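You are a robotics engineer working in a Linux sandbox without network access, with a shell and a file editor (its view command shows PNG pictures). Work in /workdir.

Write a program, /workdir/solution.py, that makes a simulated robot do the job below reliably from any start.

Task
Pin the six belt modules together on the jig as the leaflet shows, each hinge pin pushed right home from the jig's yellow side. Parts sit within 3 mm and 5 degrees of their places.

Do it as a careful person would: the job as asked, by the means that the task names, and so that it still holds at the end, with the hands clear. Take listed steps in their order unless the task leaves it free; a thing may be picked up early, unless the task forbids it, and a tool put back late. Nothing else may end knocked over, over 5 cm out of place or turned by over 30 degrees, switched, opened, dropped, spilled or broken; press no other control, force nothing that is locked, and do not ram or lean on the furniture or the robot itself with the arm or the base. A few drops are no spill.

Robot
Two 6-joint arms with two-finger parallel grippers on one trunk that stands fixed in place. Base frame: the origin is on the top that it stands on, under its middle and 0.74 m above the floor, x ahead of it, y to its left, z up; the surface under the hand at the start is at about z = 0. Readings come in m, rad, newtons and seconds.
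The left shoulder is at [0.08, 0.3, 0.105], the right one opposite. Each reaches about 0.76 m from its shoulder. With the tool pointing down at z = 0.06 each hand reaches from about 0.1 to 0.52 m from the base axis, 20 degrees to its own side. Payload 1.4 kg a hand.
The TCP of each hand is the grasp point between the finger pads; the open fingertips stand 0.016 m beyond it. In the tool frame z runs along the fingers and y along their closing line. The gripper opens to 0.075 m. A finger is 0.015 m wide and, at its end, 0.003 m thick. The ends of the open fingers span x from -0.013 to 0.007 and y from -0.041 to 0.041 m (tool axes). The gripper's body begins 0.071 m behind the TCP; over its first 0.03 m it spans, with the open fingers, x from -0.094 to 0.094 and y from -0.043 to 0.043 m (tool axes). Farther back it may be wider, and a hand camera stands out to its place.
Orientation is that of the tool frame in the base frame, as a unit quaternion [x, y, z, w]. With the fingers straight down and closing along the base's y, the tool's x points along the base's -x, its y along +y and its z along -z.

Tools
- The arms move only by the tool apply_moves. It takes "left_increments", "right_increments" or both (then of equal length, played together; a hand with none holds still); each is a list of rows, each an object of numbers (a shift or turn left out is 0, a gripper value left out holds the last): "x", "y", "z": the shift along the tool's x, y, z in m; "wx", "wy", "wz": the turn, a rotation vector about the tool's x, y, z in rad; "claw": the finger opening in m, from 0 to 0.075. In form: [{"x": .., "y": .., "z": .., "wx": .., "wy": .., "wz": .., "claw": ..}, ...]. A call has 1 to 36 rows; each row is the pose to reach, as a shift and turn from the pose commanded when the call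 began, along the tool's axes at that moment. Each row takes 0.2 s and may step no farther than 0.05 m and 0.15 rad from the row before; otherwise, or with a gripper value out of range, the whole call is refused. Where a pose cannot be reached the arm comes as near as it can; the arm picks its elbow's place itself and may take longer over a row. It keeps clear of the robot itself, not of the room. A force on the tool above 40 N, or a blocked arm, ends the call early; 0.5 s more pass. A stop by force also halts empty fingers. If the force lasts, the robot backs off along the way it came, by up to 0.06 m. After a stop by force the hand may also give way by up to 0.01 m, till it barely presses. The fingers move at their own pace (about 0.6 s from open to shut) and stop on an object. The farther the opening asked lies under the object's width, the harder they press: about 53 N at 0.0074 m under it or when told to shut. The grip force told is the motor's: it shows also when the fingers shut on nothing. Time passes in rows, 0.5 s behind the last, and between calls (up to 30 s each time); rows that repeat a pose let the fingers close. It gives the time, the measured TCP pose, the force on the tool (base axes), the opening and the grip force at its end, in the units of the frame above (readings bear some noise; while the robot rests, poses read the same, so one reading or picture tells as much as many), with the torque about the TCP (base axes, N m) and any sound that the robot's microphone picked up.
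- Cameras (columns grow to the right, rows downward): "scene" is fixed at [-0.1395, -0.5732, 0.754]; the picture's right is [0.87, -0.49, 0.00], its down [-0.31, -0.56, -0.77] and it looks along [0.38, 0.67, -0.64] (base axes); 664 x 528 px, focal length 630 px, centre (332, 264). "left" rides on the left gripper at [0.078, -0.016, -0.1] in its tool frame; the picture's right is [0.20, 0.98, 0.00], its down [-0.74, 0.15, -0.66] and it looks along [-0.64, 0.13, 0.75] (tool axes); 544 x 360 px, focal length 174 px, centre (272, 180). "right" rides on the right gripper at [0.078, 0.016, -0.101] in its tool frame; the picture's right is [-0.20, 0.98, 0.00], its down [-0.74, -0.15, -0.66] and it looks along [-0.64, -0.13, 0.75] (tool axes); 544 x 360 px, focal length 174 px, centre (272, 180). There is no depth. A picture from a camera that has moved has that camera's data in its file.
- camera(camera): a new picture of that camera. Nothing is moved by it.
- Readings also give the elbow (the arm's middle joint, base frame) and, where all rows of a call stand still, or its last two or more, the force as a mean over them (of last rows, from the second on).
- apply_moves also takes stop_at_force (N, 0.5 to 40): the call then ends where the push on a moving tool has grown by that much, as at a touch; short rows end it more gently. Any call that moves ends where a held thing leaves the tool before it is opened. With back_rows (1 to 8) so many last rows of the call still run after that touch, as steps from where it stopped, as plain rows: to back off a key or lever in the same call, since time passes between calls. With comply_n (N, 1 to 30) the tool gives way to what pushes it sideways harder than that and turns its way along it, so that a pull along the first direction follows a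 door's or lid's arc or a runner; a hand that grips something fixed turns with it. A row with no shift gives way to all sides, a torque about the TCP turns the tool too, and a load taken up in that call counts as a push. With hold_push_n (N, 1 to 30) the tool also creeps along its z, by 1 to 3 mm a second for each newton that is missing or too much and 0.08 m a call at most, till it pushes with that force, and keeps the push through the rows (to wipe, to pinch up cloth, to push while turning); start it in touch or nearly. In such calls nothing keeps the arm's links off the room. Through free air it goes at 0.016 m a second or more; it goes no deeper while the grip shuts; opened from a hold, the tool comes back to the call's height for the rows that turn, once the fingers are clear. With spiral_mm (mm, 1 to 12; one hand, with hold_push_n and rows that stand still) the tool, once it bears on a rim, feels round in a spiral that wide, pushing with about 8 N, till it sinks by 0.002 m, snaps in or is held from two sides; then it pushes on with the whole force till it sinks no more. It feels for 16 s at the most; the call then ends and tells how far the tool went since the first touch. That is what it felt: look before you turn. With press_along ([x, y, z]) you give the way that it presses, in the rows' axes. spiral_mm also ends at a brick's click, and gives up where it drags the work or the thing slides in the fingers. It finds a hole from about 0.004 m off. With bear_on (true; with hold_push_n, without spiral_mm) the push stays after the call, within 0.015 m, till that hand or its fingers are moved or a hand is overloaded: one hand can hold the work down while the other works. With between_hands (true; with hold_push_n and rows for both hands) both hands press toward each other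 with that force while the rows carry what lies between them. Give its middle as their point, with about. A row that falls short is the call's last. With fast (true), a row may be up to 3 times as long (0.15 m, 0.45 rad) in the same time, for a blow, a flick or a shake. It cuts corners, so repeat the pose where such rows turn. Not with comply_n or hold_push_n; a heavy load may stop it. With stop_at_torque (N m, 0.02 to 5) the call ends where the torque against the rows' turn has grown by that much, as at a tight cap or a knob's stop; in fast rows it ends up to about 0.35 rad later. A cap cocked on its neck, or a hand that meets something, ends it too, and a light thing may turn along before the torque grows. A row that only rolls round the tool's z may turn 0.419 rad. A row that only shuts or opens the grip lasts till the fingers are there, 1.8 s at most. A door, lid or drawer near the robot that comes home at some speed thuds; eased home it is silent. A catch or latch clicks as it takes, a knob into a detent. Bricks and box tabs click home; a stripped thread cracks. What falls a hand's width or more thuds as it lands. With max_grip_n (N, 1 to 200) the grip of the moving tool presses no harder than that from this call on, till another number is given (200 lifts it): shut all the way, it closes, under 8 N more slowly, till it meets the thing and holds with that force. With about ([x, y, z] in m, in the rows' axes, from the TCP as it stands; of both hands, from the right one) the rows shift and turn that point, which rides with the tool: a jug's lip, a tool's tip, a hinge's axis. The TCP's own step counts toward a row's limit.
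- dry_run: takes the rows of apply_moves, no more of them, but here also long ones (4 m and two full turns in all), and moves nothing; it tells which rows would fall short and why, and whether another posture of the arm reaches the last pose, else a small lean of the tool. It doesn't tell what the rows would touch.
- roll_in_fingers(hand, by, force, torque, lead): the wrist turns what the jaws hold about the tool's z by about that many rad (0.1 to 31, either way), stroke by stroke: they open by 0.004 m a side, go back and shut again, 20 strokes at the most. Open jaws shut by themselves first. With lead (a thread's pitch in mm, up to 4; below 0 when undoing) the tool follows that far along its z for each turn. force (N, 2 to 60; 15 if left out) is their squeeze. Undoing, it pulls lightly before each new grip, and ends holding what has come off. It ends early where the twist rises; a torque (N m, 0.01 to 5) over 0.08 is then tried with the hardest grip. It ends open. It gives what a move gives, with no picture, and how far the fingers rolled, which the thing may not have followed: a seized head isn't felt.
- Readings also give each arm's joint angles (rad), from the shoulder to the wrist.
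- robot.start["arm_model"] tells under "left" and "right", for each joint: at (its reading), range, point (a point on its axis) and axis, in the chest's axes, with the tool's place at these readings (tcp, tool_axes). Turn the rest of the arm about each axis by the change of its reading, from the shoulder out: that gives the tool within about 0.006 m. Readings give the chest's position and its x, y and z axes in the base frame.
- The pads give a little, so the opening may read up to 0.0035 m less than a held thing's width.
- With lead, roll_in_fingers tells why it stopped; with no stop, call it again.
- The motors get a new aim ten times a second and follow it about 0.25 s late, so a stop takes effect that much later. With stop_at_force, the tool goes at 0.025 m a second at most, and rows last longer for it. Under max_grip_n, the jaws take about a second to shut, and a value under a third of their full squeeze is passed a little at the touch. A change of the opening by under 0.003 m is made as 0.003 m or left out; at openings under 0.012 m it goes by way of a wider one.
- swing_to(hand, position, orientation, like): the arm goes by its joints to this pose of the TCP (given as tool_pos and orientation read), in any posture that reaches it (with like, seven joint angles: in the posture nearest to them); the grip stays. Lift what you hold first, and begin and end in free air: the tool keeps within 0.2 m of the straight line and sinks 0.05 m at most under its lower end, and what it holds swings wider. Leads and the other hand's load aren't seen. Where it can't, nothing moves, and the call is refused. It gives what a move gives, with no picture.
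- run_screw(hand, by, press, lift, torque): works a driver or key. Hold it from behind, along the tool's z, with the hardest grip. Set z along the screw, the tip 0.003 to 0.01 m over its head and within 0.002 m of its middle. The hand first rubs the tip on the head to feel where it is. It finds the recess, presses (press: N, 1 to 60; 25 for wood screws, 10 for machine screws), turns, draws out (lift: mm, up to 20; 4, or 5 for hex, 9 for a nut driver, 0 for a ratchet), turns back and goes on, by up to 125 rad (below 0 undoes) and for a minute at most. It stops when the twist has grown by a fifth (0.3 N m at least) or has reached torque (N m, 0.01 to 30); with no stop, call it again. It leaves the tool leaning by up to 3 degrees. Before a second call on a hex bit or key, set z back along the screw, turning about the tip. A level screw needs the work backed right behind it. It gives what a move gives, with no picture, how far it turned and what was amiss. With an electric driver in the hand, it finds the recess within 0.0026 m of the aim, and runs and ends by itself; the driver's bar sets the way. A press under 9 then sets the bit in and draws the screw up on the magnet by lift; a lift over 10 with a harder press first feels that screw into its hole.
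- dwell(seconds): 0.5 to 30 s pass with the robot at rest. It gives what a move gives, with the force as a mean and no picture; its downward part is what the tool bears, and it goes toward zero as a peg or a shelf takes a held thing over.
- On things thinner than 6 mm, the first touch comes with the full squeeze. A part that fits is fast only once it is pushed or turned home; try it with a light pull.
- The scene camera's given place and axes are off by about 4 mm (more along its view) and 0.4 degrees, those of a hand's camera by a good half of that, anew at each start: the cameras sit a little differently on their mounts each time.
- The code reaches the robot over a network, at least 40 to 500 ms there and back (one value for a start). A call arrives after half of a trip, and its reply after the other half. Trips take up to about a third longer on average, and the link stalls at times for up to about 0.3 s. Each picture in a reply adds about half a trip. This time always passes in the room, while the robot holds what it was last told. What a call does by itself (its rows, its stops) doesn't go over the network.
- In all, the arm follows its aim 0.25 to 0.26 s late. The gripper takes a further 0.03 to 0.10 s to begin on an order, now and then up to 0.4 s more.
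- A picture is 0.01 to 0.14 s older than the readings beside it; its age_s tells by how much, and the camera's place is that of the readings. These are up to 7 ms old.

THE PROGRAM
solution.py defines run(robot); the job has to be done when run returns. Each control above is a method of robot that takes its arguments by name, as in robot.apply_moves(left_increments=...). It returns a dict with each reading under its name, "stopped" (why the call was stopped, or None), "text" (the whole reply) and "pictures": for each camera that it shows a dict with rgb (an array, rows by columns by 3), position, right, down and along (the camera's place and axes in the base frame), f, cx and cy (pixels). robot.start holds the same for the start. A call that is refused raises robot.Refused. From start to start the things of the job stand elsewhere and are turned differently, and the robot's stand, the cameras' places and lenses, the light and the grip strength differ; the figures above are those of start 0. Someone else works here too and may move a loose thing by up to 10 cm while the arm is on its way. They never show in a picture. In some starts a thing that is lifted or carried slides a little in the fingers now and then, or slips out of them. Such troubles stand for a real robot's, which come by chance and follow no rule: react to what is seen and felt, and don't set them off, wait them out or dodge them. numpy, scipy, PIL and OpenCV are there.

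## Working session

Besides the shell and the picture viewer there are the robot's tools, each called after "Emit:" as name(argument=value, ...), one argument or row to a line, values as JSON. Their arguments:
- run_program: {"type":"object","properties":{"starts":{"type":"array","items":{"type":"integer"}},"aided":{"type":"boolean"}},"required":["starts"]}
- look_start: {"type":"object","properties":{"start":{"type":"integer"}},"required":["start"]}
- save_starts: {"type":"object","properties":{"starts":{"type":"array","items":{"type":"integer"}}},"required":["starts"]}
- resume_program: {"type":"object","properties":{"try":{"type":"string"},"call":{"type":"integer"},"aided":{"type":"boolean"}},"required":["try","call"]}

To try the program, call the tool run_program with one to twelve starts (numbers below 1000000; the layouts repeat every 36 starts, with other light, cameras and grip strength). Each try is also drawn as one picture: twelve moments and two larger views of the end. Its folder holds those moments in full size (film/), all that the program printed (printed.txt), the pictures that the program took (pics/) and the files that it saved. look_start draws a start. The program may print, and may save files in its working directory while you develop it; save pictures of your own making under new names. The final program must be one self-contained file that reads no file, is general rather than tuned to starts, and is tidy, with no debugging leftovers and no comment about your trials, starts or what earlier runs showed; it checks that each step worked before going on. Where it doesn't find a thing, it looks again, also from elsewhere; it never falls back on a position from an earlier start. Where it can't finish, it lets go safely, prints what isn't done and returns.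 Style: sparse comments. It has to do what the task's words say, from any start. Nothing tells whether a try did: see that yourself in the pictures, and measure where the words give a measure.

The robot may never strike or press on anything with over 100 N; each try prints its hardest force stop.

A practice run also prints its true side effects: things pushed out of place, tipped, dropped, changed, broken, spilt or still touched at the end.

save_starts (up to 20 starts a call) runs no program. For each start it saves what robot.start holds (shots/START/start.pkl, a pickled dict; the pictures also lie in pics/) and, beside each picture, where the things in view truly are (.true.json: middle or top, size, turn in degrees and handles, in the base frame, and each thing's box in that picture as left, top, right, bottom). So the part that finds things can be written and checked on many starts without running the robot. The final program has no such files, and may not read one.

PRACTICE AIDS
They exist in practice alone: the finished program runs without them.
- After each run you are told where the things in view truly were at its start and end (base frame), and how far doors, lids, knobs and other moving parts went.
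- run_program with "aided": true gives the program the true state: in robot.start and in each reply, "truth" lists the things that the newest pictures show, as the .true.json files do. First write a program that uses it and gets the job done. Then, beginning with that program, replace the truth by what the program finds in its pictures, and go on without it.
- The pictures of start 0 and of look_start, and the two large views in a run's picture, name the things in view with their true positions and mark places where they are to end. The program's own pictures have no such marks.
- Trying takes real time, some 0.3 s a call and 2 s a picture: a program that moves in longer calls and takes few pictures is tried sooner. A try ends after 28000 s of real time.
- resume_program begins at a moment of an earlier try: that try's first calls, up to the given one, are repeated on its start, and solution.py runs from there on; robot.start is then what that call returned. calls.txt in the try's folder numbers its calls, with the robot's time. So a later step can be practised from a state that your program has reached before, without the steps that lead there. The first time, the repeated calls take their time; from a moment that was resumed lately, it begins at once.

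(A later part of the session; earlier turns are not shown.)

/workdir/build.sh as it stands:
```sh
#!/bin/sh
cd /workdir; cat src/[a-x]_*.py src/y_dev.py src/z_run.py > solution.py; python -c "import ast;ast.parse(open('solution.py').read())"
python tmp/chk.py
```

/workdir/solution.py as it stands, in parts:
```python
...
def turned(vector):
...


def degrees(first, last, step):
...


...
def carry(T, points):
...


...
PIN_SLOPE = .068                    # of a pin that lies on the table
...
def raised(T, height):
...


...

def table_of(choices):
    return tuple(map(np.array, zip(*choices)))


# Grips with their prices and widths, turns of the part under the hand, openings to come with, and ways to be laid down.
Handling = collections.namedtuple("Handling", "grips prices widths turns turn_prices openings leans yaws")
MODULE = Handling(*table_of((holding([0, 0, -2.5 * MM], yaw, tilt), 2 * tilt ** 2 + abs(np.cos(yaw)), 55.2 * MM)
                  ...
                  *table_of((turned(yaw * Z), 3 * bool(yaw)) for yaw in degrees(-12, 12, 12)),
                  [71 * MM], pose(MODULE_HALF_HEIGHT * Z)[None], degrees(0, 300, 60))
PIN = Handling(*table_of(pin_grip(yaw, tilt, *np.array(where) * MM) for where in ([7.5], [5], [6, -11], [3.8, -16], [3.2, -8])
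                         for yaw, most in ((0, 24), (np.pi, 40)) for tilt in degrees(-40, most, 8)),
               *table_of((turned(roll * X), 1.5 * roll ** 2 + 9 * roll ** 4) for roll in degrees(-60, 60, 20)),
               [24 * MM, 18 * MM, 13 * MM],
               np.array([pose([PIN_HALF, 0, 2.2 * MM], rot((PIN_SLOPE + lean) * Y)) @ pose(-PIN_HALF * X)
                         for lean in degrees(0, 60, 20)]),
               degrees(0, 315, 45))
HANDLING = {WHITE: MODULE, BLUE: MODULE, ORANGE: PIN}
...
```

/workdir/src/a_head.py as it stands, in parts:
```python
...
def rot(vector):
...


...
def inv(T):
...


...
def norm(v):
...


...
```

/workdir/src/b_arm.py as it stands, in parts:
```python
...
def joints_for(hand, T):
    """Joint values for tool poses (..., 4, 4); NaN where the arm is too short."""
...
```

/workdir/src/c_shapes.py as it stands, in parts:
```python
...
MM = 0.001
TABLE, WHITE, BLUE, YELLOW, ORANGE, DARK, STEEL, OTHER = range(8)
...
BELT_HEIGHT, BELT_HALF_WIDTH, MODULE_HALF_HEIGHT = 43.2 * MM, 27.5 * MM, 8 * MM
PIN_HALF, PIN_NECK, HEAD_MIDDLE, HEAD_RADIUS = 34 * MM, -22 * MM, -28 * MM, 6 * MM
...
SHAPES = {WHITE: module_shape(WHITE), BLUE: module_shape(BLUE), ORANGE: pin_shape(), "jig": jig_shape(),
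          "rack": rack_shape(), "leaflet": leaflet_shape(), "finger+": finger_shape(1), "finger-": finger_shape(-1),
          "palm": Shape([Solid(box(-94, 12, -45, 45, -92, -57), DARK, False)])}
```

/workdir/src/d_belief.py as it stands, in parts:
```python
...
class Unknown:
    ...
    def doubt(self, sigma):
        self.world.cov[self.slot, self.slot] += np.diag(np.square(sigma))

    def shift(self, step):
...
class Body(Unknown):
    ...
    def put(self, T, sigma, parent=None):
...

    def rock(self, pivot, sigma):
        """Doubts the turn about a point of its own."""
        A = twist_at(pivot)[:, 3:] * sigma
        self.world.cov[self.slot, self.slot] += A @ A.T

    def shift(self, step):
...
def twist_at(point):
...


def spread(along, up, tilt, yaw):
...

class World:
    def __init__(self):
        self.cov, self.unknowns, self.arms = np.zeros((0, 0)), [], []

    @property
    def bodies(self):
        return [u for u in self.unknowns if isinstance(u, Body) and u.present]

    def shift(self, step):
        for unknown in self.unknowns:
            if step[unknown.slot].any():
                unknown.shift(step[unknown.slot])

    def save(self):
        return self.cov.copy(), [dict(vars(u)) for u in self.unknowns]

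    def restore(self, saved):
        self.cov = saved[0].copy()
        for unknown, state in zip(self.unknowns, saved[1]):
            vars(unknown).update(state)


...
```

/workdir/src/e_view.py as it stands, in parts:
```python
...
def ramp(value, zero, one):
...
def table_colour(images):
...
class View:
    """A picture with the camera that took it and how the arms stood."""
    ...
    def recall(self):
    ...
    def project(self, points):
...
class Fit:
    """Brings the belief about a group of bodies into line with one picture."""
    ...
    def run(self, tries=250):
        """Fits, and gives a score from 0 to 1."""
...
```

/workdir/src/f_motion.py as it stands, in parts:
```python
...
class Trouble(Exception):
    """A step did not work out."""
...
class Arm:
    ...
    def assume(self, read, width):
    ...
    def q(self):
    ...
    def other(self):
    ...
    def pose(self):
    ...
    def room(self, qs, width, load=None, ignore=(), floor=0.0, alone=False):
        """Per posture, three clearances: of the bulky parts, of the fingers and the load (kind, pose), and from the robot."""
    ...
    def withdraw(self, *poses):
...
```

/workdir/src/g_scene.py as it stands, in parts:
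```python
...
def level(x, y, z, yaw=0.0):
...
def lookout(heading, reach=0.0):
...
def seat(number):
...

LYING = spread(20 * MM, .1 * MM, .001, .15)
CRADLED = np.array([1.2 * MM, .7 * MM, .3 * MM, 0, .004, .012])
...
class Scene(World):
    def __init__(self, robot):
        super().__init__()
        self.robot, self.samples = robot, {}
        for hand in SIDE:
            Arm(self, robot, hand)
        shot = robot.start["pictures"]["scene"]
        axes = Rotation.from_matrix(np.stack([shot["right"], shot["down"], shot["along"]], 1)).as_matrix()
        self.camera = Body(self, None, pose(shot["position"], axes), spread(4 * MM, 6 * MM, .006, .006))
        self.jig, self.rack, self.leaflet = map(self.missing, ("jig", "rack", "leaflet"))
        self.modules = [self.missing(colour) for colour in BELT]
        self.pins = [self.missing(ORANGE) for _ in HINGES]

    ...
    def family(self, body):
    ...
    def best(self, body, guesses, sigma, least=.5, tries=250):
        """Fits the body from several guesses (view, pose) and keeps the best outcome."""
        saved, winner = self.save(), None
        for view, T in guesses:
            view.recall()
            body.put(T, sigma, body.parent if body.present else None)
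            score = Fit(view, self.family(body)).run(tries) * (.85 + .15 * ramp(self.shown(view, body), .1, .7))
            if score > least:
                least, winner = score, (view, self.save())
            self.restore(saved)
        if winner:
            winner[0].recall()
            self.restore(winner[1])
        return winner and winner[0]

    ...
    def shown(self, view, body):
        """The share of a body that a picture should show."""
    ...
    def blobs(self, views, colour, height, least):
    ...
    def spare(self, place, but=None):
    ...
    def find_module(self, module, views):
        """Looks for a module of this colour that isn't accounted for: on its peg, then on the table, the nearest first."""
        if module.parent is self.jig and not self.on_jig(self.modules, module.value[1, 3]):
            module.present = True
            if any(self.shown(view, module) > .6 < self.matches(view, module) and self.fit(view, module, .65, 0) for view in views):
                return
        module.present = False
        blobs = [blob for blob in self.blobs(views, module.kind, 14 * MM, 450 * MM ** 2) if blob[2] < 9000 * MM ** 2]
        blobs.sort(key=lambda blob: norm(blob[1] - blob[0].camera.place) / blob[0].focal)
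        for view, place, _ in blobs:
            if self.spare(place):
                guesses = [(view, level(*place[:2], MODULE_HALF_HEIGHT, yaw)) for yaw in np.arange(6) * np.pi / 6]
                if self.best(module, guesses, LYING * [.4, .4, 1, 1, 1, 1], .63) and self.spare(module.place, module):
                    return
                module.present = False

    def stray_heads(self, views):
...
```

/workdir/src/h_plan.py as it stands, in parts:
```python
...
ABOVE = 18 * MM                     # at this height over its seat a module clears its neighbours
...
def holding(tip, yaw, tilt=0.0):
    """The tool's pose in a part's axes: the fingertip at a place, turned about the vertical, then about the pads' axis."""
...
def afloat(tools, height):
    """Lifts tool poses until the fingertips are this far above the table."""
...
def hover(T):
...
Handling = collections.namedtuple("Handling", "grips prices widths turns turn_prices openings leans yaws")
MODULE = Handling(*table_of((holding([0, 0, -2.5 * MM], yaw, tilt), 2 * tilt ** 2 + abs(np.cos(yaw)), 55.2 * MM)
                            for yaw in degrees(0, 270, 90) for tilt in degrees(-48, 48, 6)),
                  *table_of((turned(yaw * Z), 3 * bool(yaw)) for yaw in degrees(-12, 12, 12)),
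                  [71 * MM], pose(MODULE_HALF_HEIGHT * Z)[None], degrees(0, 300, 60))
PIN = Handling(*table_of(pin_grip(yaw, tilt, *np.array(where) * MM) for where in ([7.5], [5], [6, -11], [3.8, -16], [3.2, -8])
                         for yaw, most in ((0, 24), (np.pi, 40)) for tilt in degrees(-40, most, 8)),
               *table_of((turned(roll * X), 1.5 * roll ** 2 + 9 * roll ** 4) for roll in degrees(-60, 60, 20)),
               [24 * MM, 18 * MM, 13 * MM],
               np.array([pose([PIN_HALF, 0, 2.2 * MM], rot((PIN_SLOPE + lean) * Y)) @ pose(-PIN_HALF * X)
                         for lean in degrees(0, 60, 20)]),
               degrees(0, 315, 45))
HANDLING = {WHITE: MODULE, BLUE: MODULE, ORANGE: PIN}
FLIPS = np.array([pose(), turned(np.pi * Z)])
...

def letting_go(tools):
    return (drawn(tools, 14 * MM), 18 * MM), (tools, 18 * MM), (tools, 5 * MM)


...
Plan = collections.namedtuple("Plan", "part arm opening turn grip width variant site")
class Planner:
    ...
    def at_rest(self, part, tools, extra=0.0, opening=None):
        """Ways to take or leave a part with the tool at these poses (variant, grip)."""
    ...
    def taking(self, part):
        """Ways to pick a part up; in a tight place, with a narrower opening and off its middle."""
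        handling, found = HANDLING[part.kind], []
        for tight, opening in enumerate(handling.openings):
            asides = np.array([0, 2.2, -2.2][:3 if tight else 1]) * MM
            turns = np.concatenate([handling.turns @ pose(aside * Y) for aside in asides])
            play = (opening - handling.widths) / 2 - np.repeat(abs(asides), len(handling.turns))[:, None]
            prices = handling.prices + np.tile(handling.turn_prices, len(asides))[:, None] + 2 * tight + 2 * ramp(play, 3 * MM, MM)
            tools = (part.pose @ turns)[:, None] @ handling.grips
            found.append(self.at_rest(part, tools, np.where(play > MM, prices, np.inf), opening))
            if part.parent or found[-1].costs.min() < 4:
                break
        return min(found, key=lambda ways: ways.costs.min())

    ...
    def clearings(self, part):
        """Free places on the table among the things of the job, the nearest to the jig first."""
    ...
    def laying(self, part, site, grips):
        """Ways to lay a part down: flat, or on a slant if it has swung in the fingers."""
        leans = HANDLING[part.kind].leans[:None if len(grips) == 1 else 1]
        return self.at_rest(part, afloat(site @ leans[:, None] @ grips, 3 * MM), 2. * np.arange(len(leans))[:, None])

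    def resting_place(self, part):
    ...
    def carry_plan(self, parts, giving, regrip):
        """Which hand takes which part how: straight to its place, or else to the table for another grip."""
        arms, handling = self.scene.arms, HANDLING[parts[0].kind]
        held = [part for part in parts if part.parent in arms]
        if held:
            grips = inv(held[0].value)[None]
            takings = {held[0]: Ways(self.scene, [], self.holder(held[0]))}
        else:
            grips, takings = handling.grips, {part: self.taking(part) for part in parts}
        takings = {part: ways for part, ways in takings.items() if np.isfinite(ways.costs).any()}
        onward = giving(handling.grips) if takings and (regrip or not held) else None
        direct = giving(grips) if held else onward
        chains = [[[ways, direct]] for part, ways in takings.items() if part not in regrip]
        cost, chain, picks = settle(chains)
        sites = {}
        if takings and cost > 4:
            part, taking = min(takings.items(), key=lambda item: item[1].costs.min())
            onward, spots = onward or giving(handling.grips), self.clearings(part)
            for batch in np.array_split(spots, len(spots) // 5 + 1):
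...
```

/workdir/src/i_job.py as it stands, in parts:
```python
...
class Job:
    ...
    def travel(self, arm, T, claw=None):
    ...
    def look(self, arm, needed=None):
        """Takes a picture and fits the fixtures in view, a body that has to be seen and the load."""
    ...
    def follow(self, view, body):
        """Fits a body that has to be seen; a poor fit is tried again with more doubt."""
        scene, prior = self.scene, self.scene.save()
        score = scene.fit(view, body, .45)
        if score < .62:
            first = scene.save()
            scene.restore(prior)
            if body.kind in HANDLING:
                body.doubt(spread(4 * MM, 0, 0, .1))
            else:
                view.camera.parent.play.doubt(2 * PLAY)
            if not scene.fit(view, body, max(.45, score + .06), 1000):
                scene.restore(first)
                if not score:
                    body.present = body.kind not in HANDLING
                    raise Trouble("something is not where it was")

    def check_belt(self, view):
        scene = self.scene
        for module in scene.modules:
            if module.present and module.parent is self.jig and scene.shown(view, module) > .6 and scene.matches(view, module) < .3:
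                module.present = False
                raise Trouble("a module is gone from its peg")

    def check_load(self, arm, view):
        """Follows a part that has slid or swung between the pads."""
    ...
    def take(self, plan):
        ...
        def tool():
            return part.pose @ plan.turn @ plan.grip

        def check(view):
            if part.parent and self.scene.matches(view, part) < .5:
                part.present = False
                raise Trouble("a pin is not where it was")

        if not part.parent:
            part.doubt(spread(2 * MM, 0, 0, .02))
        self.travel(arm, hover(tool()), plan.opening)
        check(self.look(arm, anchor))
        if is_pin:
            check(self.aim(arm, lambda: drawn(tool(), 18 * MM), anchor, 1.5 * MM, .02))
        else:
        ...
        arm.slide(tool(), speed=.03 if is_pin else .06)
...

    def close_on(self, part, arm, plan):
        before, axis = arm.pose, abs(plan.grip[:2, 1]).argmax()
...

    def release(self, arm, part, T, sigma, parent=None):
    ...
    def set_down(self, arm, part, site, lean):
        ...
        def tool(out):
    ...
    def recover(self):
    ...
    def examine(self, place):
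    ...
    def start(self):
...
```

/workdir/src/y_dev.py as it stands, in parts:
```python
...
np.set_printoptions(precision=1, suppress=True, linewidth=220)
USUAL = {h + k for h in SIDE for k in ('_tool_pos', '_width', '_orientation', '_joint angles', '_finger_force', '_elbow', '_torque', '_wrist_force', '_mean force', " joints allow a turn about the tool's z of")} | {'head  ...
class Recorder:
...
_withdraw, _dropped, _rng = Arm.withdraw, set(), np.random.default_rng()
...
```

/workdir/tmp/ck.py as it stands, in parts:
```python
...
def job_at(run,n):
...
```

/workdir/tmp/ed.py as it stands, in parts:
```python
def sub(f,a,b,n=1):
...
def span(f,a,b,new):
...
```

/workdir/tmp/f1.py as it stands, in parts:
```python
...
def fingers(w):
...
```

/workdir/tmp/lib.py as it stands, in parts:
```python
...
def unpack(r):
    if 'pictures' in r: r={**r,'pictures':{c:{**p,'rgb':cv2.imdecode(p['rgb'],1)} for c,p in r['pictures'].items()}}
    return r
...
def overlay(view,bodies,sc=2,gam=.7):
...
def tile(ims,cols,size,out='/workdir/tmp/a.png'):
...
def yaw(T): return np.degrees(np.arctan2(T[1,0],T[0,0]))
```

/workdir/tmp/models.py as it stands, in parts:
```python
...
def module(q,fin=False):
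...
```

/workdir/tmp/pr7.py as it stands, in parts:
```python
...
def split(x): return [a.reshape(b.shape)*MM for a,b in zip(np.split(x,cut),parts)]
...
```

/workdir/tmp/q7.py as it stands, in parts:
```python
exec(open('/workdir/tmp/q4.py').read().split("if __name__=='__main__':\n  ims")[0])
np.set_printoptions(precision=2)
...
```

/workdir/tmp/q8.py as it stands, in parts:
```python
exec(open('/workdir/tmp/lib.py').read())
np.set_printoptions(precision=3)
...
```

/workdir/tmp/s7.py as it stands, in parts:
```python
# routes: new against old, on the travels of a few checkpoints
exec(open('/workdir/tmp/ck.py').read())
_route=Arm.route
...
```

```bash
cd /workdir && cat > tmp/up.py <<'E'
exec(open('/workdir/tmp/lib.py').read())
log=lambda *a: None
def load(run,n,start):
    f=glob.glob(f'/workdir/runs/{run}/pics/{int(n):03d}_*.png')[0]; hand=f.split('_')[-1][:-4]
    j=json.load(open(f[:-4]+'.json')); j['rgb']=cv2.imread(f)[:,:,::-1].copy()
    class R: pass
    R.start=pickle.load(open(f'/workdir/shots/{start}/start.pkl','rb'))
    sc=Scene(R); arm=sc.arms[hand=='right']
    cam=pose(j['position'],Rotation.from_matrix(np.stack([j['right'],j['down'],j['along']],1)).as_matrix())
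    arm.assume(joints_for(hand,cam@inv(arm.camera.value)),.071); arm.other.assume(lookout(-1.2,.35),.075)
    return sc,View(sc,arm.camera,j,table_colour([j['rgb'],R.start['pictures'][hand]['rgb']]))
def rest(kind,R): return pose(-(SHAPES[kind].corners@R.T)[:,2].min()*Z,R)
if __name__=='__main__':
  ims=[]
  for n in sys.argv[3:]:
    sc,v=load(sys.argv[1],n,sys.argv[2]); m=sc.modules[0]
    bl=[b for b in v.blobs(WHITE,.014,450e-6) if b[1]<9000e-6]
    if not bl: print(n,'none'); continue
    place=min(bl,key=lambda b:norm(v.project(b[0])-[272,130]))[0]
    out=[]
    for R in (np.eye(3),rot(np.pi*X),rot(np.pi/2*Y)):
        saved=sc.save(); best=0,None
        for y in np.arange(6 if R[0,0]>.5 else 12)*np.pi/6:
            T=level(*place[:2],0,y)@rest(WHITE,R); m.put(T,np.abs(np.kron(np.eye(2),R.T))@(LYING*[.4,.4,1,1,1,1])); s=Fit(v,[m]).run()
            if s>best[0]: best=s,overlay(v,[m],3)
            sc.restore(saved)
        out.append(round(best[0],2)); u=(v.project(place)*3).astype(int); u=np.clip(u,150,[1480,930]); ims.append(best[1][u[1]-150:u[1]+150,u[0]-150:u[0]+150])
    print(n,round(norm(place-v.camera.place),2),out)
  tile(ims,6,(270,270))
E
time python tmp/up.py 051_start1057 1057 126 159 161 169 171 173 310 312 317 319
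```

```text
126 0.19 [np.float64(0.77), np.float64(0.42), np.float64(0.45)]
159 0.18 [np.float64(0.86), np.float64(0.44), np.float64(0.59)]
161 0.15 [np.float64(0.86), np.float64(0.39), np.float64(0.47)]
169 0.25 [np.float64(0.47), np.float64(0.85), np.float64(0.52)]
171 0.18 [np.float64(0.43), np.float64(0.84), np.float64(0.38)]
173 0.15 [np.float64(0.4), np.float64(0.81), np.float64(0.31)]
310 0.18 [np.float64(0.41), np.float64(0.8), np.float64(0.42)]
312 0.14 [np.float64(0.36), np.float64(0.73), np.float64(0.3)]
317 0.22 [np.float64(0.39), np.float64(0.35), np.float64(0.38)]
319 0.3 [np.float64(0.31), np.float64(0.32), np.float64(0.35)]
real	0m37.484s
user	1m13.415s
sys	0m0.242s
```

View /workdir/tmp/a.png

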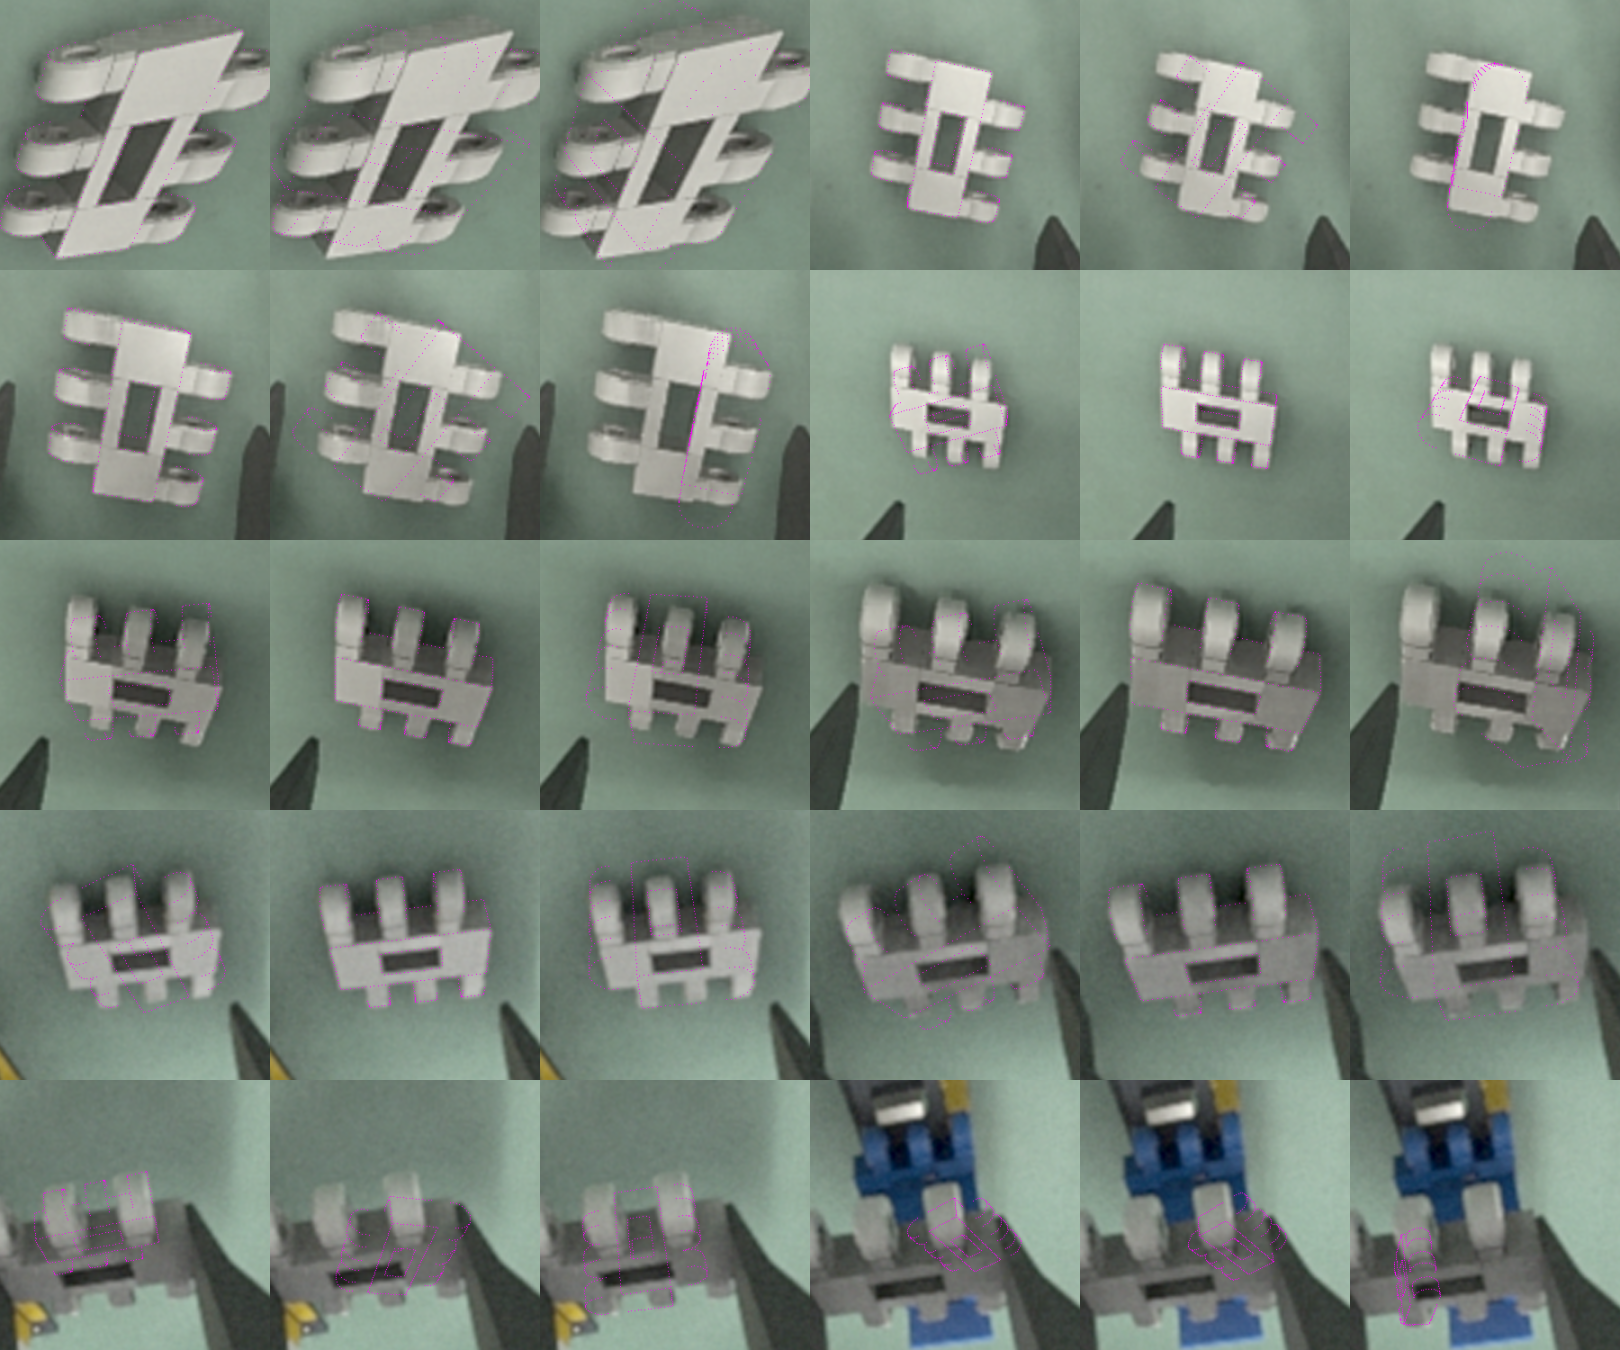

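```bash
cd /workdir && cp -r src old/src_051 && cp solution.py old/final_051.py && python - <<'E'
import sys
sys.path.insert(0,'tmp')
from ed import *
# shapes
sub('c_shapes.py','''def table_of(choices):
''','''def resting(kind, turn):
    """A module's pose over a spot of the table that it touches, turned so from upright."""
    return raised(turned(turn), -carry(turned(turn), SHAPES[kind].corners)[:, 2].min())


def stance(part):
    """Which way up a part lies."""
    return max(STANCES[part.kind], key=lambda T: T[2, :3] @ part.pose[2, :3])


def table_of(choices):
''')
sub('c_shapes.py','''"grips prices widths turns turn_prices openings leans yaws")''','''"grips prices widths turns turn_prices openings leans lean_prices yaws")''')
sub('c_shapes.py','''                  [71 * MM], pose(MODULE_HALF_HEIGHT * Z)[None], degrees(0, 300, 60))
''','''                  [71 * MM],
                  *table_of([(pose(MODULE_HALF_HEIGHT * Z), 0)] + [(resting(WHITE, slant * axis), 2 + slant + (slant / 1.08) ** 8)
                            for axis, most in ((X, 85), (-X, 85), (Y, 45), (-Y, 45))
                            for slant in np.radians([15, 30, 45, 60, 70, 73, 76, 79, 82, 85]) if slant <= np.radians(most)]),
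                  degrees(0, 300, 60))
''')
sub('c_shapes.py','''               np.array([pose([PIN_HALF, 0, 2.2 * MM], rot((PIN_SLOPE + lean) * Y)) @ pose(-PIN_HALF * X)
                         for lean in degrees(0, 60, 20)]),
''','''XX''') if False else None
E
grep -n "PIN_SLOPE" src/*.py; grep -n "leans" src/*.py; cat tmp/ed.py tmp/chk.py
```

```text
src/g_scene.py:29:PIN_SLOPE = .068                    # of a pin that lies on the table
src/g_scene.py:287:            flat = lying([*head[:2], HEAD_RADIUS], yaw, PIN_SLOPE)
src/h_plan.py:73:               np.array([pose([PIN_HALF, 0, 2.2 * MM], rot((PIN_SLOPE + lean) * Y)) @ pose(-PIN_HALF * X)
src/f_motion.py:295:        """The posture within the joints' limits that comes nearest to a pose; the tool leans if it has to."""
src/h_plan.py:64:Handling = collections.namedtuple("Handling", "grips prices widths turns turn_prices openings leans yaws")
src/h_plan.py:225:        leans = HANDLING[part.kind].leans[:None if len(grips) == 1 else 1]
src/h_plan.py:226:        return self.at_rest(part, afloat(site @ leans[:, None] @ grips, 3 * MM), 2. * np.arange(len(leans))[:, None])
src/h_plan.py:262:                        retaking = self.at_rest(part, site @ handling.leans[:1, None] @ handling.grips, handling.prices)
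src/i_job.py:197:        leans = HANDLING[part.kind].leans
src/i_job.py:198:        self.travel(arm, hover(site @ leans[lean] @ inv(part.value)))
src/i_job.py:200:        tool = afloat(raised(site @ leans[lean] @ inv(part.value), -MM), .5 * MM)
src/i_job.py:203:        self.release(arm, part, site @ leans[0], [3 * MM, 5 * MM, .1 * MM, .001, .002, .08])
def sub(f,a,b,n=1):
    f='/workdir/src/'+f if '/' not in f else f
    s=open(f).read(); assert s.count(a)>=1,(f,a); open(f,'w').write(s.replace(a,b) if n==0 else s.replace(a,b,n))
def span(f,a,b,new):
    f='/workdir/src/'+f
    s=open(f).read(); i=s.index(a); j=s.index(b,i+1) if b else len(s); open(f,'w').write(s[:i]+new+s[j:])
import dis,builtins,sys,types,re
src=open('/workdir/solution.py').read(); code=compile(src,'solution.py','exec'); G={}; exec(code,G)
used=set(); attrs=set(); stored=set()
def walk(c):
    for i in dis.get_instructions(c):
        if i.opname in('LOAD_GLOBAL','LOAD_NAME'):
            used.add(i.argval)
            if i.opname=='LOAD_GLOBAL' and i.argval not in G and not hasattr(builtins,i.argval): print('UNDEFINED',i.argval,c.co_name)
        if i.opname in('LOAD_ATTR','LOAD_METHOD'): attrs.add(i.argval)
    for k in c.co_consts:
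        if isinstance(k,types.CodeType): walk(k)
walk(code)
un=[k for k in G if k not in used and not k.startswith('_') and k!='run']
un+=[k for v in G.values() if isinstance(v,type) and v.__module__=='builtins' for k in vars(v) if not k.startswith('_') and k not in attrs]
if un: print('unused',un)Traceback (most recent call last):
  File "<stdin>", line 5, in <module>
  File "/workdir/tmp/ed.py", line 3, in sub
    s=open(f).read(); assert s.count(a)>=1,(f,a); open(f,'w').write(s.replace(a,b) if n==0 else s.replace(a,b,n))
                             ^^^^^^^^^^^^^
AssertionError: ('/workdir/src/c_shapes.py', 'def table_of(choices):\n')
```

```bash
cd /workdir && python - <<'E'
import sys
sys.path.insert(0,'tmp')
from ed import *
# belief: doubts may be given as a matrix
sub('d_belief.py','''        self.world.cov[self.slot, self.slot] += np.diag(np.square(sigma))
''','''        """Adds deviations: six numbers, or a matrix whose columns are ways to be off."""
        A = np.diag(sigma) if np.ndim(sigma) == 1 else sigma
        self.world.cov[self.slot, self.slot] += A @ A.T
''')
sub('d_belief.py','''        A = twist_at(pivot)[:, 3:] * sigma
        self.world.cov[self.slot, self.slot] += A @ A.T
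''','''        self.doubt(twist_at(pivot)[:, 3:] * sigma)
''')
sub('d_belief.py','''class World:
''','''def by_table(T, sigma):
    """Deviations along the table's axes, for a body at this pose."""
    return np.kron(np.eye(2), T[:3, :3].T) * sigma


class World:
''')
# scene
sub('g_scene.py','''LYING = spread(''','''def resting(kind, turn):
    """A module over a spot of the table and touching it, turned so from upright."""
    return pose(-carry(turned(turn), SHAPES[kind].corners)[:, 2].min() * Z, rot(turn))


def stance(part):
    """Which way up a part lies: 0 is upright."""
    return np.argmax([T[2, :3] @ part.pose[2, :3] for T in STANCES[part.kind]])


STANCES = {WHITE: [resting(WHITE, turn) for turn in (0 * X, np.pi * X, np.pi / 2 * Y)],
           BLUE: [resting(BLUE, turn) for turn in (0 * X, 2.2 * X, np.pi / 2 * Y)], ORANGE: [pose()]}
LYING = spread(''')
sub('g_scene.py','''        self.robot, self.samples = robot, {}
''','''        self.robot, self.samples = robot, {}
        self.strayed = set()    # modules that have left their place unseen, and may have toppled
''')
sub('g_scene.py','''        """Fits the body from several guesses (view, pose) and keeps the best outcome."""
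        saved, winner = self.save(), None
        for view, T in guesses:
            view.recall()
            body.put(T, sigma, body.parent if body.present else None)
            score = Fit(view, self.family(body)).run(tries) * (.85 + .15 * ramp(self.shown(view, body), .1, .7))
''','''        """Fits the body from several guesses (view, pose) and keeps the best outcome; a toppled one has to be clearly so."""
        saved, winner, parent = self.save(), None, body.parent if body.present else None
        for view, T in guesses:
            view.recall()
            body.put(T, sigma if parent else by_table(T, sigma), parent)
            score = Fit(view, self.family(body)).run(tries) * (.85 + .15 * ramp(self.shown(view, body), .1, .7))
            score *= 1 if parent or T[2, 2] > .9 else .93
''')
sub('g_scene.py','''        module.present = False
        blobs = [blob''','''        module.present = False
        if module.place.any():
            self.strayed.add(module)
        blobs = [blob''')
sub('g_scene.py','''                guesses = [(view, level(*place[:2], MODULE_HALF_HEIGHT, yaw)) for yaw in np.arange(6) * np.pi / 6]
                if self.best(module, guesses, LYING * [.4, .4, 1, 1, 1, 1], .63) and self.spare(module.place, module):
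                    return
                module.present = False
''','''                if self.spot_module(module, view, place) and self.spare(module.place, module):
                    return
                module.present = False

    def spot_module(self, module, view, place):
        eye, guesses = view.camera.place, []
        for T in STANCES[module.kind][:None if module in self.strayed else 1]:
            spot = place + (eye - place) * (T[2, 3] - MODULE_HALF_HEIGHT) / (eye - place)[2]
            guesses += [(view, level(*spot[:2], 0, yaw) @ T) for yaw in degrees(0, 150 if abs(T[2, 2]) > .9 else 330, 30)]
        return self.best(module, guesses, LYING, .63)
''')
sub('g_scene.py','LYING = spread(20 * MM, .1 * MM, .001, .15)','LYING = spread(8 * MM, .1 * MM, .001, .15)')
# plan
sub('h_plan.py','''"grips prices widths turns turn_prices openings leans yaws")''','''"grips prices widths turns turn_prices openings leans lean_prices yaws")
SLANTS = [(axis, slant) for axes, slants in (((X, -X), np.r_[15:61:15, 70:86:3]), ((Y, -Y), (15, 30, 45)))
          for axis in axes for slant in np.radians(slants)]''')
sub('h_plan.py','''                  [71 * MM], pose(MODULE_HALF_HEIGHT * Z)[None], degrees(0, 300, 60))
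''','''                  [71 * MM],
                  *table_of([(pose(MODULE_HALF_HEIGHT * Z), 0)]
                            + [(resting(WHITE, slant * axis), 3 + slant + (slant / 1.08) ** 8) for axis, slant in SLANTS]),
                  degrees(0, 300, 60))
''')
sub('h_plan.py','''               np.array([pose([PIN_HALF, 0, 2.2 * MM], rot((PIN_SLOPE + lean) * Y)) @ pose(-PIN_HALF * X)
                         for lean in degrees(0, 60, 20)]),
''','''               *table_of((pose([PIN_HALF, 0, 2.2 * MM], rot((PIN_SLOPE + lean) * Y)) @ pose(-PIN_HALF * X), 5.7 * lean)
                         for lean in degrees(0, 60, 20)),
''')
sub('h_plan.py','''def letting_go(tools):
''','''def upturn(part):
    """Takes grips meant for an upright part to the way it lies."""
    return pose(R=STANCES[part.kind][stance(part)][:3, :3].T)


def letting_go(tools):
''')
sub('h_plan.py','''            tools = (part.pose @ turns)[:, None] @ handling.grips
            found.append(self.at_rest(part, tools, np.where(play > MM, prices, np.inf), opening))
''','''            tools = (part.pose @ upturn(part) @ turns)[:, None] @ handling.grips
            square = abs((upturn(part) @ handling.grips)[:, 2, 1]) < .1
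            found.append(self.at_rest(part, tools, np.where(square & (play > MM), prices, np.inf), opening))
''')
sub('h_plan.py','''        """Ways to lay a part down: flat, or on a slant if it has swung in the fingers."""
        leans = HANDLING[part.kind].leans[:None if len(grips) == 1 else 1]
        return self.at_rest(part, afloat(site @ leans[:, None] @ grips, 3 * MM), 2. * np.arange(len(leans))[:, None])
''','''        """Ways to lay a part down: flat, or on a slant from which it falls flat if it has swung or toppled."""
        handling, some = HANDLING[part.kind], slice(None if len(grips) == 1 or stance(part) else 1)
        return self.at_rest(part, afloat(site @ handling.leans[some, None] @ grips, 3 * MM), handling.lean_prices[some, None])
''')
sub('h_plan.py','''        held = [part for part in parts if part.parent in arms]
''','''        held = [part for part in parts if part.parent in arms]
        toppled = [part for part in parts if stance(part)][:1]
''')
sub('h_plan.py','''        else:
            grips, takings = handling.grips, {part: self.taking(part) for part in parts}
''','''        elif toppled:
            grips, takings, regrip = upturn(toppled[0]) @ handling.grips, {toppled[0]: self.taking(toppled[0])}, toppled
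        else:
            grips, takings = handling.grips, {part: self.taking(part) for part in parts}
''')
# job
sub('i_job.py','''            part.doubt(spread(2 * MM, 0, 0, .02))
        self.travel(arm, hover(tool()), plan.opening)
        check(self.look(arm, anchor))
''','''            part.doubt(by_table(part.pose, spread(2 * MM, 0, 0, .02)))
        self.travel(arm, hover(tool()), plan.opening)
        view = self.look(arm, anchor)
        check(view)
        if part in self.scene.strayed:
            self.check_stance(view, part)
''')
sub('i_job.py','''    def close_on(self''','''    def check_stance(self, view, module):
        saved, before = self.scene.save(), stance(module)
        self.scene.spot_module(module, view, module.place * [1, 1, 0] + MODULE_HALF_HEIGHT * Z)
        if stance(module) != before:
            raise Trouble("a module lies another way up than it seemed")
        self.scene.restore(saved)

    def close_on(self''')
sub('i_job.py','''                body.doubt(spread(4 * MM, 0, 0, .1))
''','''                body.doubt(by_table(body.pose, spread(4 * MM, 0, 0, .1)))
''')
sub('i_job.py','''        self.release(arm, part, site @ leans[0], [3 * MM, 5 * MM, .1 * MM, .001, .002, .08])
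''','''        self.release(arm, part, site @ leans[0], [3 * MM, 5 * MM, .1 * MM, .001, .002, .08])
        if lean and part.kind != ORANGE:
            part.present = False
            self.examine(part.place)
''')
E
grep -n "LYING" src/*.py; ./build.sh; ls runs | grep '^050' | head -20; ls runs/050_start703 | head -40
```

```text
src/g_scene.py:37:LYING = spread(8 * MM, .1 * MM, .001, .15)
src/g_scene.py:269:        return self.best(module, guesses, LYING, .63)
050_start648
050_start651
050_start657
050_start665
050_start667
050_start670
050_start674
050_start676
050_start677
050_start684
050_start687
050_start703
calls.txt
ck_109.pkl
ck_132.pkl
ck_148.pkl
ck_18.pkl
ck_182.pkl
ck_200.pkl
ck_217.pkl
ck_267.pkl
ck_285.pkl
ck_345.pkl
ck_368.pkl
ck_37.pkl
ck_430.pkl
ck_445.pkl
ck_45.pkl
ck_494.pkl
ck_548.pkl
ck_73.pkl
ck_90.pkl
film
film.png
log.pkl
log.txt
pics
printed.txt
solution.py
```

```bash
cd /workdir && cat > tmp/tp.py <<'E'
exec(open('/workdir/tmp/ck.py').read())
import os
log=lambda *a: None
run=sys.argv[1]
n=sorted(int(f[3:-4]) for f in os.listdir(f'/workdir/runs/{run}') if f.startswith('ck_'))[0]
_settle=settle
def settle(chains,patience=80):
    global LAST
    LAST=_settle(chains,patience); return LAST
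for k,s in ((0,1),(2,1),(3,1),(1,1),(4,2),(5,2)):
    job=job_at(run,n); sc=job.scene; m=sc.modules[k]; t=time.time()
    m.put(level(*m.place[:2],0,np.radians(yaw(m.pose)))@STANCES[m.kind][s],np.zeros(6))
    goals=sc.jig.pose@seat(k)@FLIPS
    try: p=job.planner.carry_plan([m],lambda grips: job.planner.at_rest(m,goals[:,None]@grips),set())
    except Trouble as w: print(k,s,m.place*1e3,'T',w,round(time.time()-t,1)); continue
    cost,chain,picks=LAST; R=[]
    for ways,way in zip(chain[0],picks):
        arm=sc.arms[way[0]]; qs=[joints_for(arm.hand,t_[way[1:]]) for t_,_ in ways.stations]
        R.append((round(np.degrees(np.arccos(-ways.stations[-1][0][way[1:]][2,2]))),np.array([arm.room(q[None],w,alone=True,ignore=[m])[:,0] for q,(_,w) in zip(qs,ways.stations)]).min(0)*1e3))
    print(k,s,m.place*1e3,p.arm.hand,round(cost,1),'slant',round(np.degrees(np.arccos(MODULE.leans[p.variant][2,2]))),R,round(time.time()-t,1))
E
for r in 050_start703 050_start657 050_start670; do timeout 500 python tmp/tp.py $r > tmp/o_$r.txt 2>&1 & done; wait; cat tmp/o_050*.txt
```

```text
0 1 [370.1 324.9   7.9] T no hand can bring a part to its place 31.4
2 1 [161.4 401.7   7.9] T no hand can bring a part to its place 31.7
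3 1 [139.9 550.5   7.9] T no hand can bring a part to its place 30.6
1 1 [311.6 487.7  23.1] left 6.4 slant 60 [(24, array([ 19.7,  19.3, 116.2])), (42, array([35.1, 19.4, 43.6]))] 10.9
4 2 [206.1 652.6  27.5] left 6.0 slant 45 [(0, array([ 96.5,  25.3, 188.6])), (45, array([27.5, 19.2, 29.8]))] 10.7
5 2 [371.2 578.3  27.5] left 6.8 slant 45 [(6, array([ 28.2,  24.7, 152.1])), (51, array([11.6, 18.8, 45.3]))] 9.3
0 1 [194.6 460.6   7.9] T no hand can bring a part to its place 34.0
2 1 [308.4 479.1   7.9] T no hand can bring a part to its place 34.1
3 1 [260.6 589.9   7.9] T no hand can bring a part to its place 32.6
1 1 [454.5 524.9  23.1] left 15.5 slant 79 [(6, array([ 39.5,  20.3, 122.2])), (53, array([ 7.6,  9.5, 44.9]))] 10.2
4 2 [ 97.1 754.   27.5] T no hand can bring a part to its place 54.0
5 2 [261.4 705.8  27.5] T no hand can bring a part to its place 51.0
0 1 [222.6 -13.2   7.9] T no hand can bring a part to its place 31.0
2 1 [317.3 240.3   7.9] T no hand can bring a part to its place 35.3
3 1 [337.2 -62.6   7.9] T no hand can bring a part to its place 32.5
1 1 [115.7 -23.8  23.1] right 6.2 slant 60 [(18, array([34.1, 19.9, 45.3])), (48, array([19.3, 18.9, 44.3]))] 10.8
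4 2 [324.4  80.6  27.5] left 6.3 slant 30 [(24, array([ 57.8,  22.8, 124. ])), (36, array([ 27.7,  16.9, 180.3]))] 11.3
5 2 [ 50.4 113.1  27.5] right 10.8 slant 45 [(6, array([96.7, 24.7, 18.5])), (51, array([ 11.6,  18.8, 147.6]))] 7.2
```

```bash
cd /workdir && python - <<'E'
import sys
sys.path.insert(0,'tmp')
from ed import *
span('g_scene.py','STANCES = {WHITE','LYING = spread','''OVERTURNED = {WHITE: 180, BLUE: 126}    # degrees about the hinges' direction; either kind can also stand on its end
STANCES = {ORANGE: [pose()], **{kind: [resting(kind, turn) for turn in (0 * X, np.radians(over) * X, np.pi / 2 * Y)]
                                for kind, over in OVERTURNED.items()}}
''')
span('h_plan.py','SLANTS = [(axis','PIN = Handling','''MODULE = Handling(*table_of((holding([0, 0, -2.5 * MM], yaw, tilt), 2 * tilt ** 2 + abs(np.cos(yaw)), 55.2 * MM)
                            for yaw in degrees(0, 270, 90) for tilt in degrees(-48, 48, 6)),
                  *table_of((turned(yaw * Z), 3 * bool(yaw)) for yaw in degrees(-12, 12, 12)),
                  [71 * MM], None, None, degrees(0, 300, 60))
''')
sub('h_plan.py','''def table_of(choices):
    return tuple(map(np.array, zip(*choices)))
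''','''def table_of(choices):
    return tuple(map(np.array, zip(*choices)))


def module_handling(kind):
    """A module is laid down flat; else on a slant from which it falls flat; else on its end; else overturned."""
    slants = ((X, (15, 30, 45, 60, 70), 3), (Y, (15, 30, 45, 55), 3), (Y, (90, 95, 99), 10), (X, [OVERTURNED[kind]], 35))
    leans = [(0 * X, 0)] + [(side * angle * axis, price + angle) for axis, angles, price in slants
                            for angle in np.radians(angles) for side in (1, -1)]
    return Handling(*table_of((holding([0, 0, -2.5 * MM], yaw, tilt), 2 * tilt ** 2 + abs(np.cos(yaw)), 55.2 * MM)
                              for yaw in degrees(0, 270, 90) for tilt in degrees(-48, 48, 6)),
                    *table_of((turned(yaw * Z), 3 * bool(yaw)) for yaw in degrees(-12, 12, 12)), [71 * MM],
                    *table_of((resting(kind, turn), price) for turn, price in leans), degrees(0, 300, 60))
''')
span('h_plan.py','MODULE = Handling(','PIN = Handling','')
sub('h_plan.py','HANDLING = {WHITE: MODULE, BLUE: MODULE, ORANGE: PIN}','HANDLING = {WHITE: module_handling(WHITE), BLUE: module_handling(BLUE), ORANGE: PIN}')
sub('h_plan.py','''        """Ways to lay a part down: flat, or on a slant from which it falls flat if it has swung or toppled."""
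        handling, some = HANDLING[part.kind], slice(None if len(grips) == 1 or stance(part) else 1)
''','''        """Ways to lay a part down: flat, or on a slant if it has swung in the fingers or was taken toppled."""
        awry = len(grips) == 1 if part.kind == ORANGE else grips[:, 2, 2].max() > -.6
        handling, some = HANDLING[part.kind], slice(None if awry else 1)
''')
E
grep -n "MODULE\b" src/*.py; ./build.sh; sed -i 's/MODULE.leans/HANDLING[m.kind].leans/' tmp/tp.py
for r in 050_start703 050_start657 050_start670; do timeout 500 python tmp/tp.py $r > tmp/o_$r.txt 2>&1 & done; wait; cat tmp/o_050*.txt
```

```text
0 1 [370.1 324.9   7.9] left 16.1 slant 99 [(36, array([11.9,  2.1, 57.2])), (45, array([13.9,  7.8, 63. ]))] 11.6
2 1 [161.4 401.7   7.9] left 41.4 slant 180 [(18, array([31.1,  4.7, 14.9])), (18, array([32.4,  4.7, 63.7]))] 11.8
3 1 [139.9 550.5   7.9] left 14.7 slant 99 [(30, array([20.1,  3.5, 72.8])), (51, array([16.4, 23.5, 46.3]))] 12.6
1 1 [311.6 487.7  23.1] left 5.4 slant 70 [(18, array([ 57.5,  19. , 148.5])), (38, array([23.1, 21.5, 93.5]))] 10.6
4 2 [206.1 652.6  27.5] left 5.9 slant 45 [(0, array([ 96.5,  25.3, 188.6])), (45, array([27.5, 19.2, 29.8]))] 19.2
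5 2 [371.2 578.3  27.5] left 6.1 slant 55 [(6, array([ 28.2,  24.7, 152.1])), (41, array([27.4, 21.3, 51.3]))] 15.2
0 1 [194.6 460.6   7.9] left 19.9 slant 99 [(42, array([17.5,  1.6,  8.7])), (39, array([  8.9,  25.3, 159.5]))] 11.9
2 1 [308.4 479.1   7.9] left 15.2 slant 99 [(36, array([20.9,  2.1, 90.3])), (45, array([ 16.5,  24.8, 161.9]))] 10.8
3 1 [260.6 589.9   7.9] left 19.1 slant 99 [(42, array([  2.2,   1.6, 102.5])), (39, array([  8.9,  25.3, 159.5]))] 11.1
1 1 [454.5 524.9  23.1] left 38.3 slant 126 [(12, array([ 44.5,  19.6, 160.1])), (12, array([ 54.4,  19.6, 165.8]))] 10.7
4 2 [ 97.1 754.   27.5] left 6.1 slant 55 [(12, array([ 41.3,  24. , 157.6])), (47, array([ 21.8,  20.8, 103.9]))] 16.6
5 2 [261.4 705.8  27.5] left 6.1 slant 55 [(12, array([ 96.,  24., 142.])), (47, array([ 21.8,  20.8, 103.9]))] 16.0
0 1 [222.6 -13.2   7.9] right 15.3 slant 99 [(36, array([32.4,  2.1, 69.5])), (45, array([ 15.8,  24.5, 121.2]))] 12.4
2 1 [317.3 240.3   7.9] left 14.8 slant 99 [(30, array([ 25.8,   3.5, 130.3])), (51, array([ 16.4,  23.5, 170.3]))] 9.7
3 1 [337.2 -62.6   7.9] right 16.0 slant 99 [(36, array([ 32.8,   2.1, 166.7])), (45, array([ 14.8,  23.4, 147.9]))] 11.0
1 1 [115.7 -23.8  23.1] right 5.3 slant 70 [(12, array([46.5, 20.6, 44.8])), (44, array([ 30.9,  20.2, 151.1]))] 11.7
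4 2 [324.4  80.6  27.5] left 6.2 slant 45 [(6, array([ 96.7,  24.7, 131.4])), (39, array([ 25.5,  20.5, 181. ]))] 18.4
5 2 [ 50.4 113.1  27.5] right 10.0 slant 55 [(6, array([96.7, 24.7, 18.5])), (41, array([ 39.6,  21.3, 161. ]))] 13.8
```

```bash
cd /workdir && python - <<'E'
import sys
sys.path.insert(0,'tmp')
from ed import *
sub('h_plan.py','(Y, (90, 95, 99), 10), (X, [OVERTURNED[kind]], 35))','(Y, (90, 94, 98), 10), (X, [OVERTURNED[kind]], 35))')
sub('h_plan.py','price + angle) for','price + 3 * angle) for')
open('src/y_dev.py','a').write('''
TOPPLE = True
def force_topple(job, m, turns):
    pl = job.planner; H = HANDLING[m.kind]; grips = upturn(m) @ H.grips; taking = pl.taking(m)
    leans = np.array([resting(m.kind, t) for t in turns])
    sites = {pl.at_rest(m, afloat(site @ leans[:, None] @ grips, 3 * MM)): site for site in pl.sites(m, pl.clearings(m)[:8])}
    cost, chain, picks = settle([[[taking, w]] for w in sites])
    if not chain: return False
    a, t, k = picks[0]; tools, opening = taking.stations[-1]; arm = job.arms[a]
    log('FORCE', m.kind, cost, picks)
    job.take(Plan(m, arm, opening, inv(m.pose) @ tools[t, k] @ inv(grips[k]), grips[k], H.widths[k], 1, None))
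    arm.withdraw(raised(arm.pose, ABOVE), hover(arm.pose)); job.look(arm)
    HANDLING[m.kind] = H._replace(leans=[H.leans[0], leans[picks[1][1]]])
    try: job.set_down(arm, m, sites[chain[0][1]], 1)
    finally: HANDLING[m.kind] = H
    print('toppled', m.kind, m.present, stance(m), m.place * 1e3)
    return True
_start = Job.start
def _st(job):
    _start(job)
    if not TOPPLE: return
    M = job.scene.modules; r = np.radians; last = 0
    try:
        if _rng.random() < .6:
            for m in (M[0], M[2], M[3], M[5]):
                if force_topple(job, m, [r(88) * Y, -r(88) * Y]):
                    if m.present and stance(m) == 2: force_topple(job, m, [r(135) * Y])
                    break
        else:
            last = 1
            force_topple(job, M[1], [r(88) * X, -r(88) * X]); force_topple(job, M[4], [r(88) * Y, -r(88) * Y])
    except Trouble as why:
        print('forcing failed', why); job.recover()
    _todo = job.todo
    job.todo = lambda: [s for s in _todo() if s[0].startswith('module') and s[2] == last]
    job.inspect = lambda: None
    print('forced at', len(job.scene.robot.log))
Job.start = _st
_sd = Job.set_down
def _sd2(job, arm, part, site, lean):
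    _sd(job, arm, part, site, lean)
    if lean and part.kind != ORANGE: print('laid', part.kind, 'slant', round(np.degrees(np.arccos(HANDLING[part.kind].leans[lean][2, 2]))), '->', part.present, stance(part), part.place * 1e3, 'site', site[:3, 3] * 1e3, len(job.scene.robot.log))
Job.set_down = _sd2
''')
E
./build.sh
```

```text
(no output)
```

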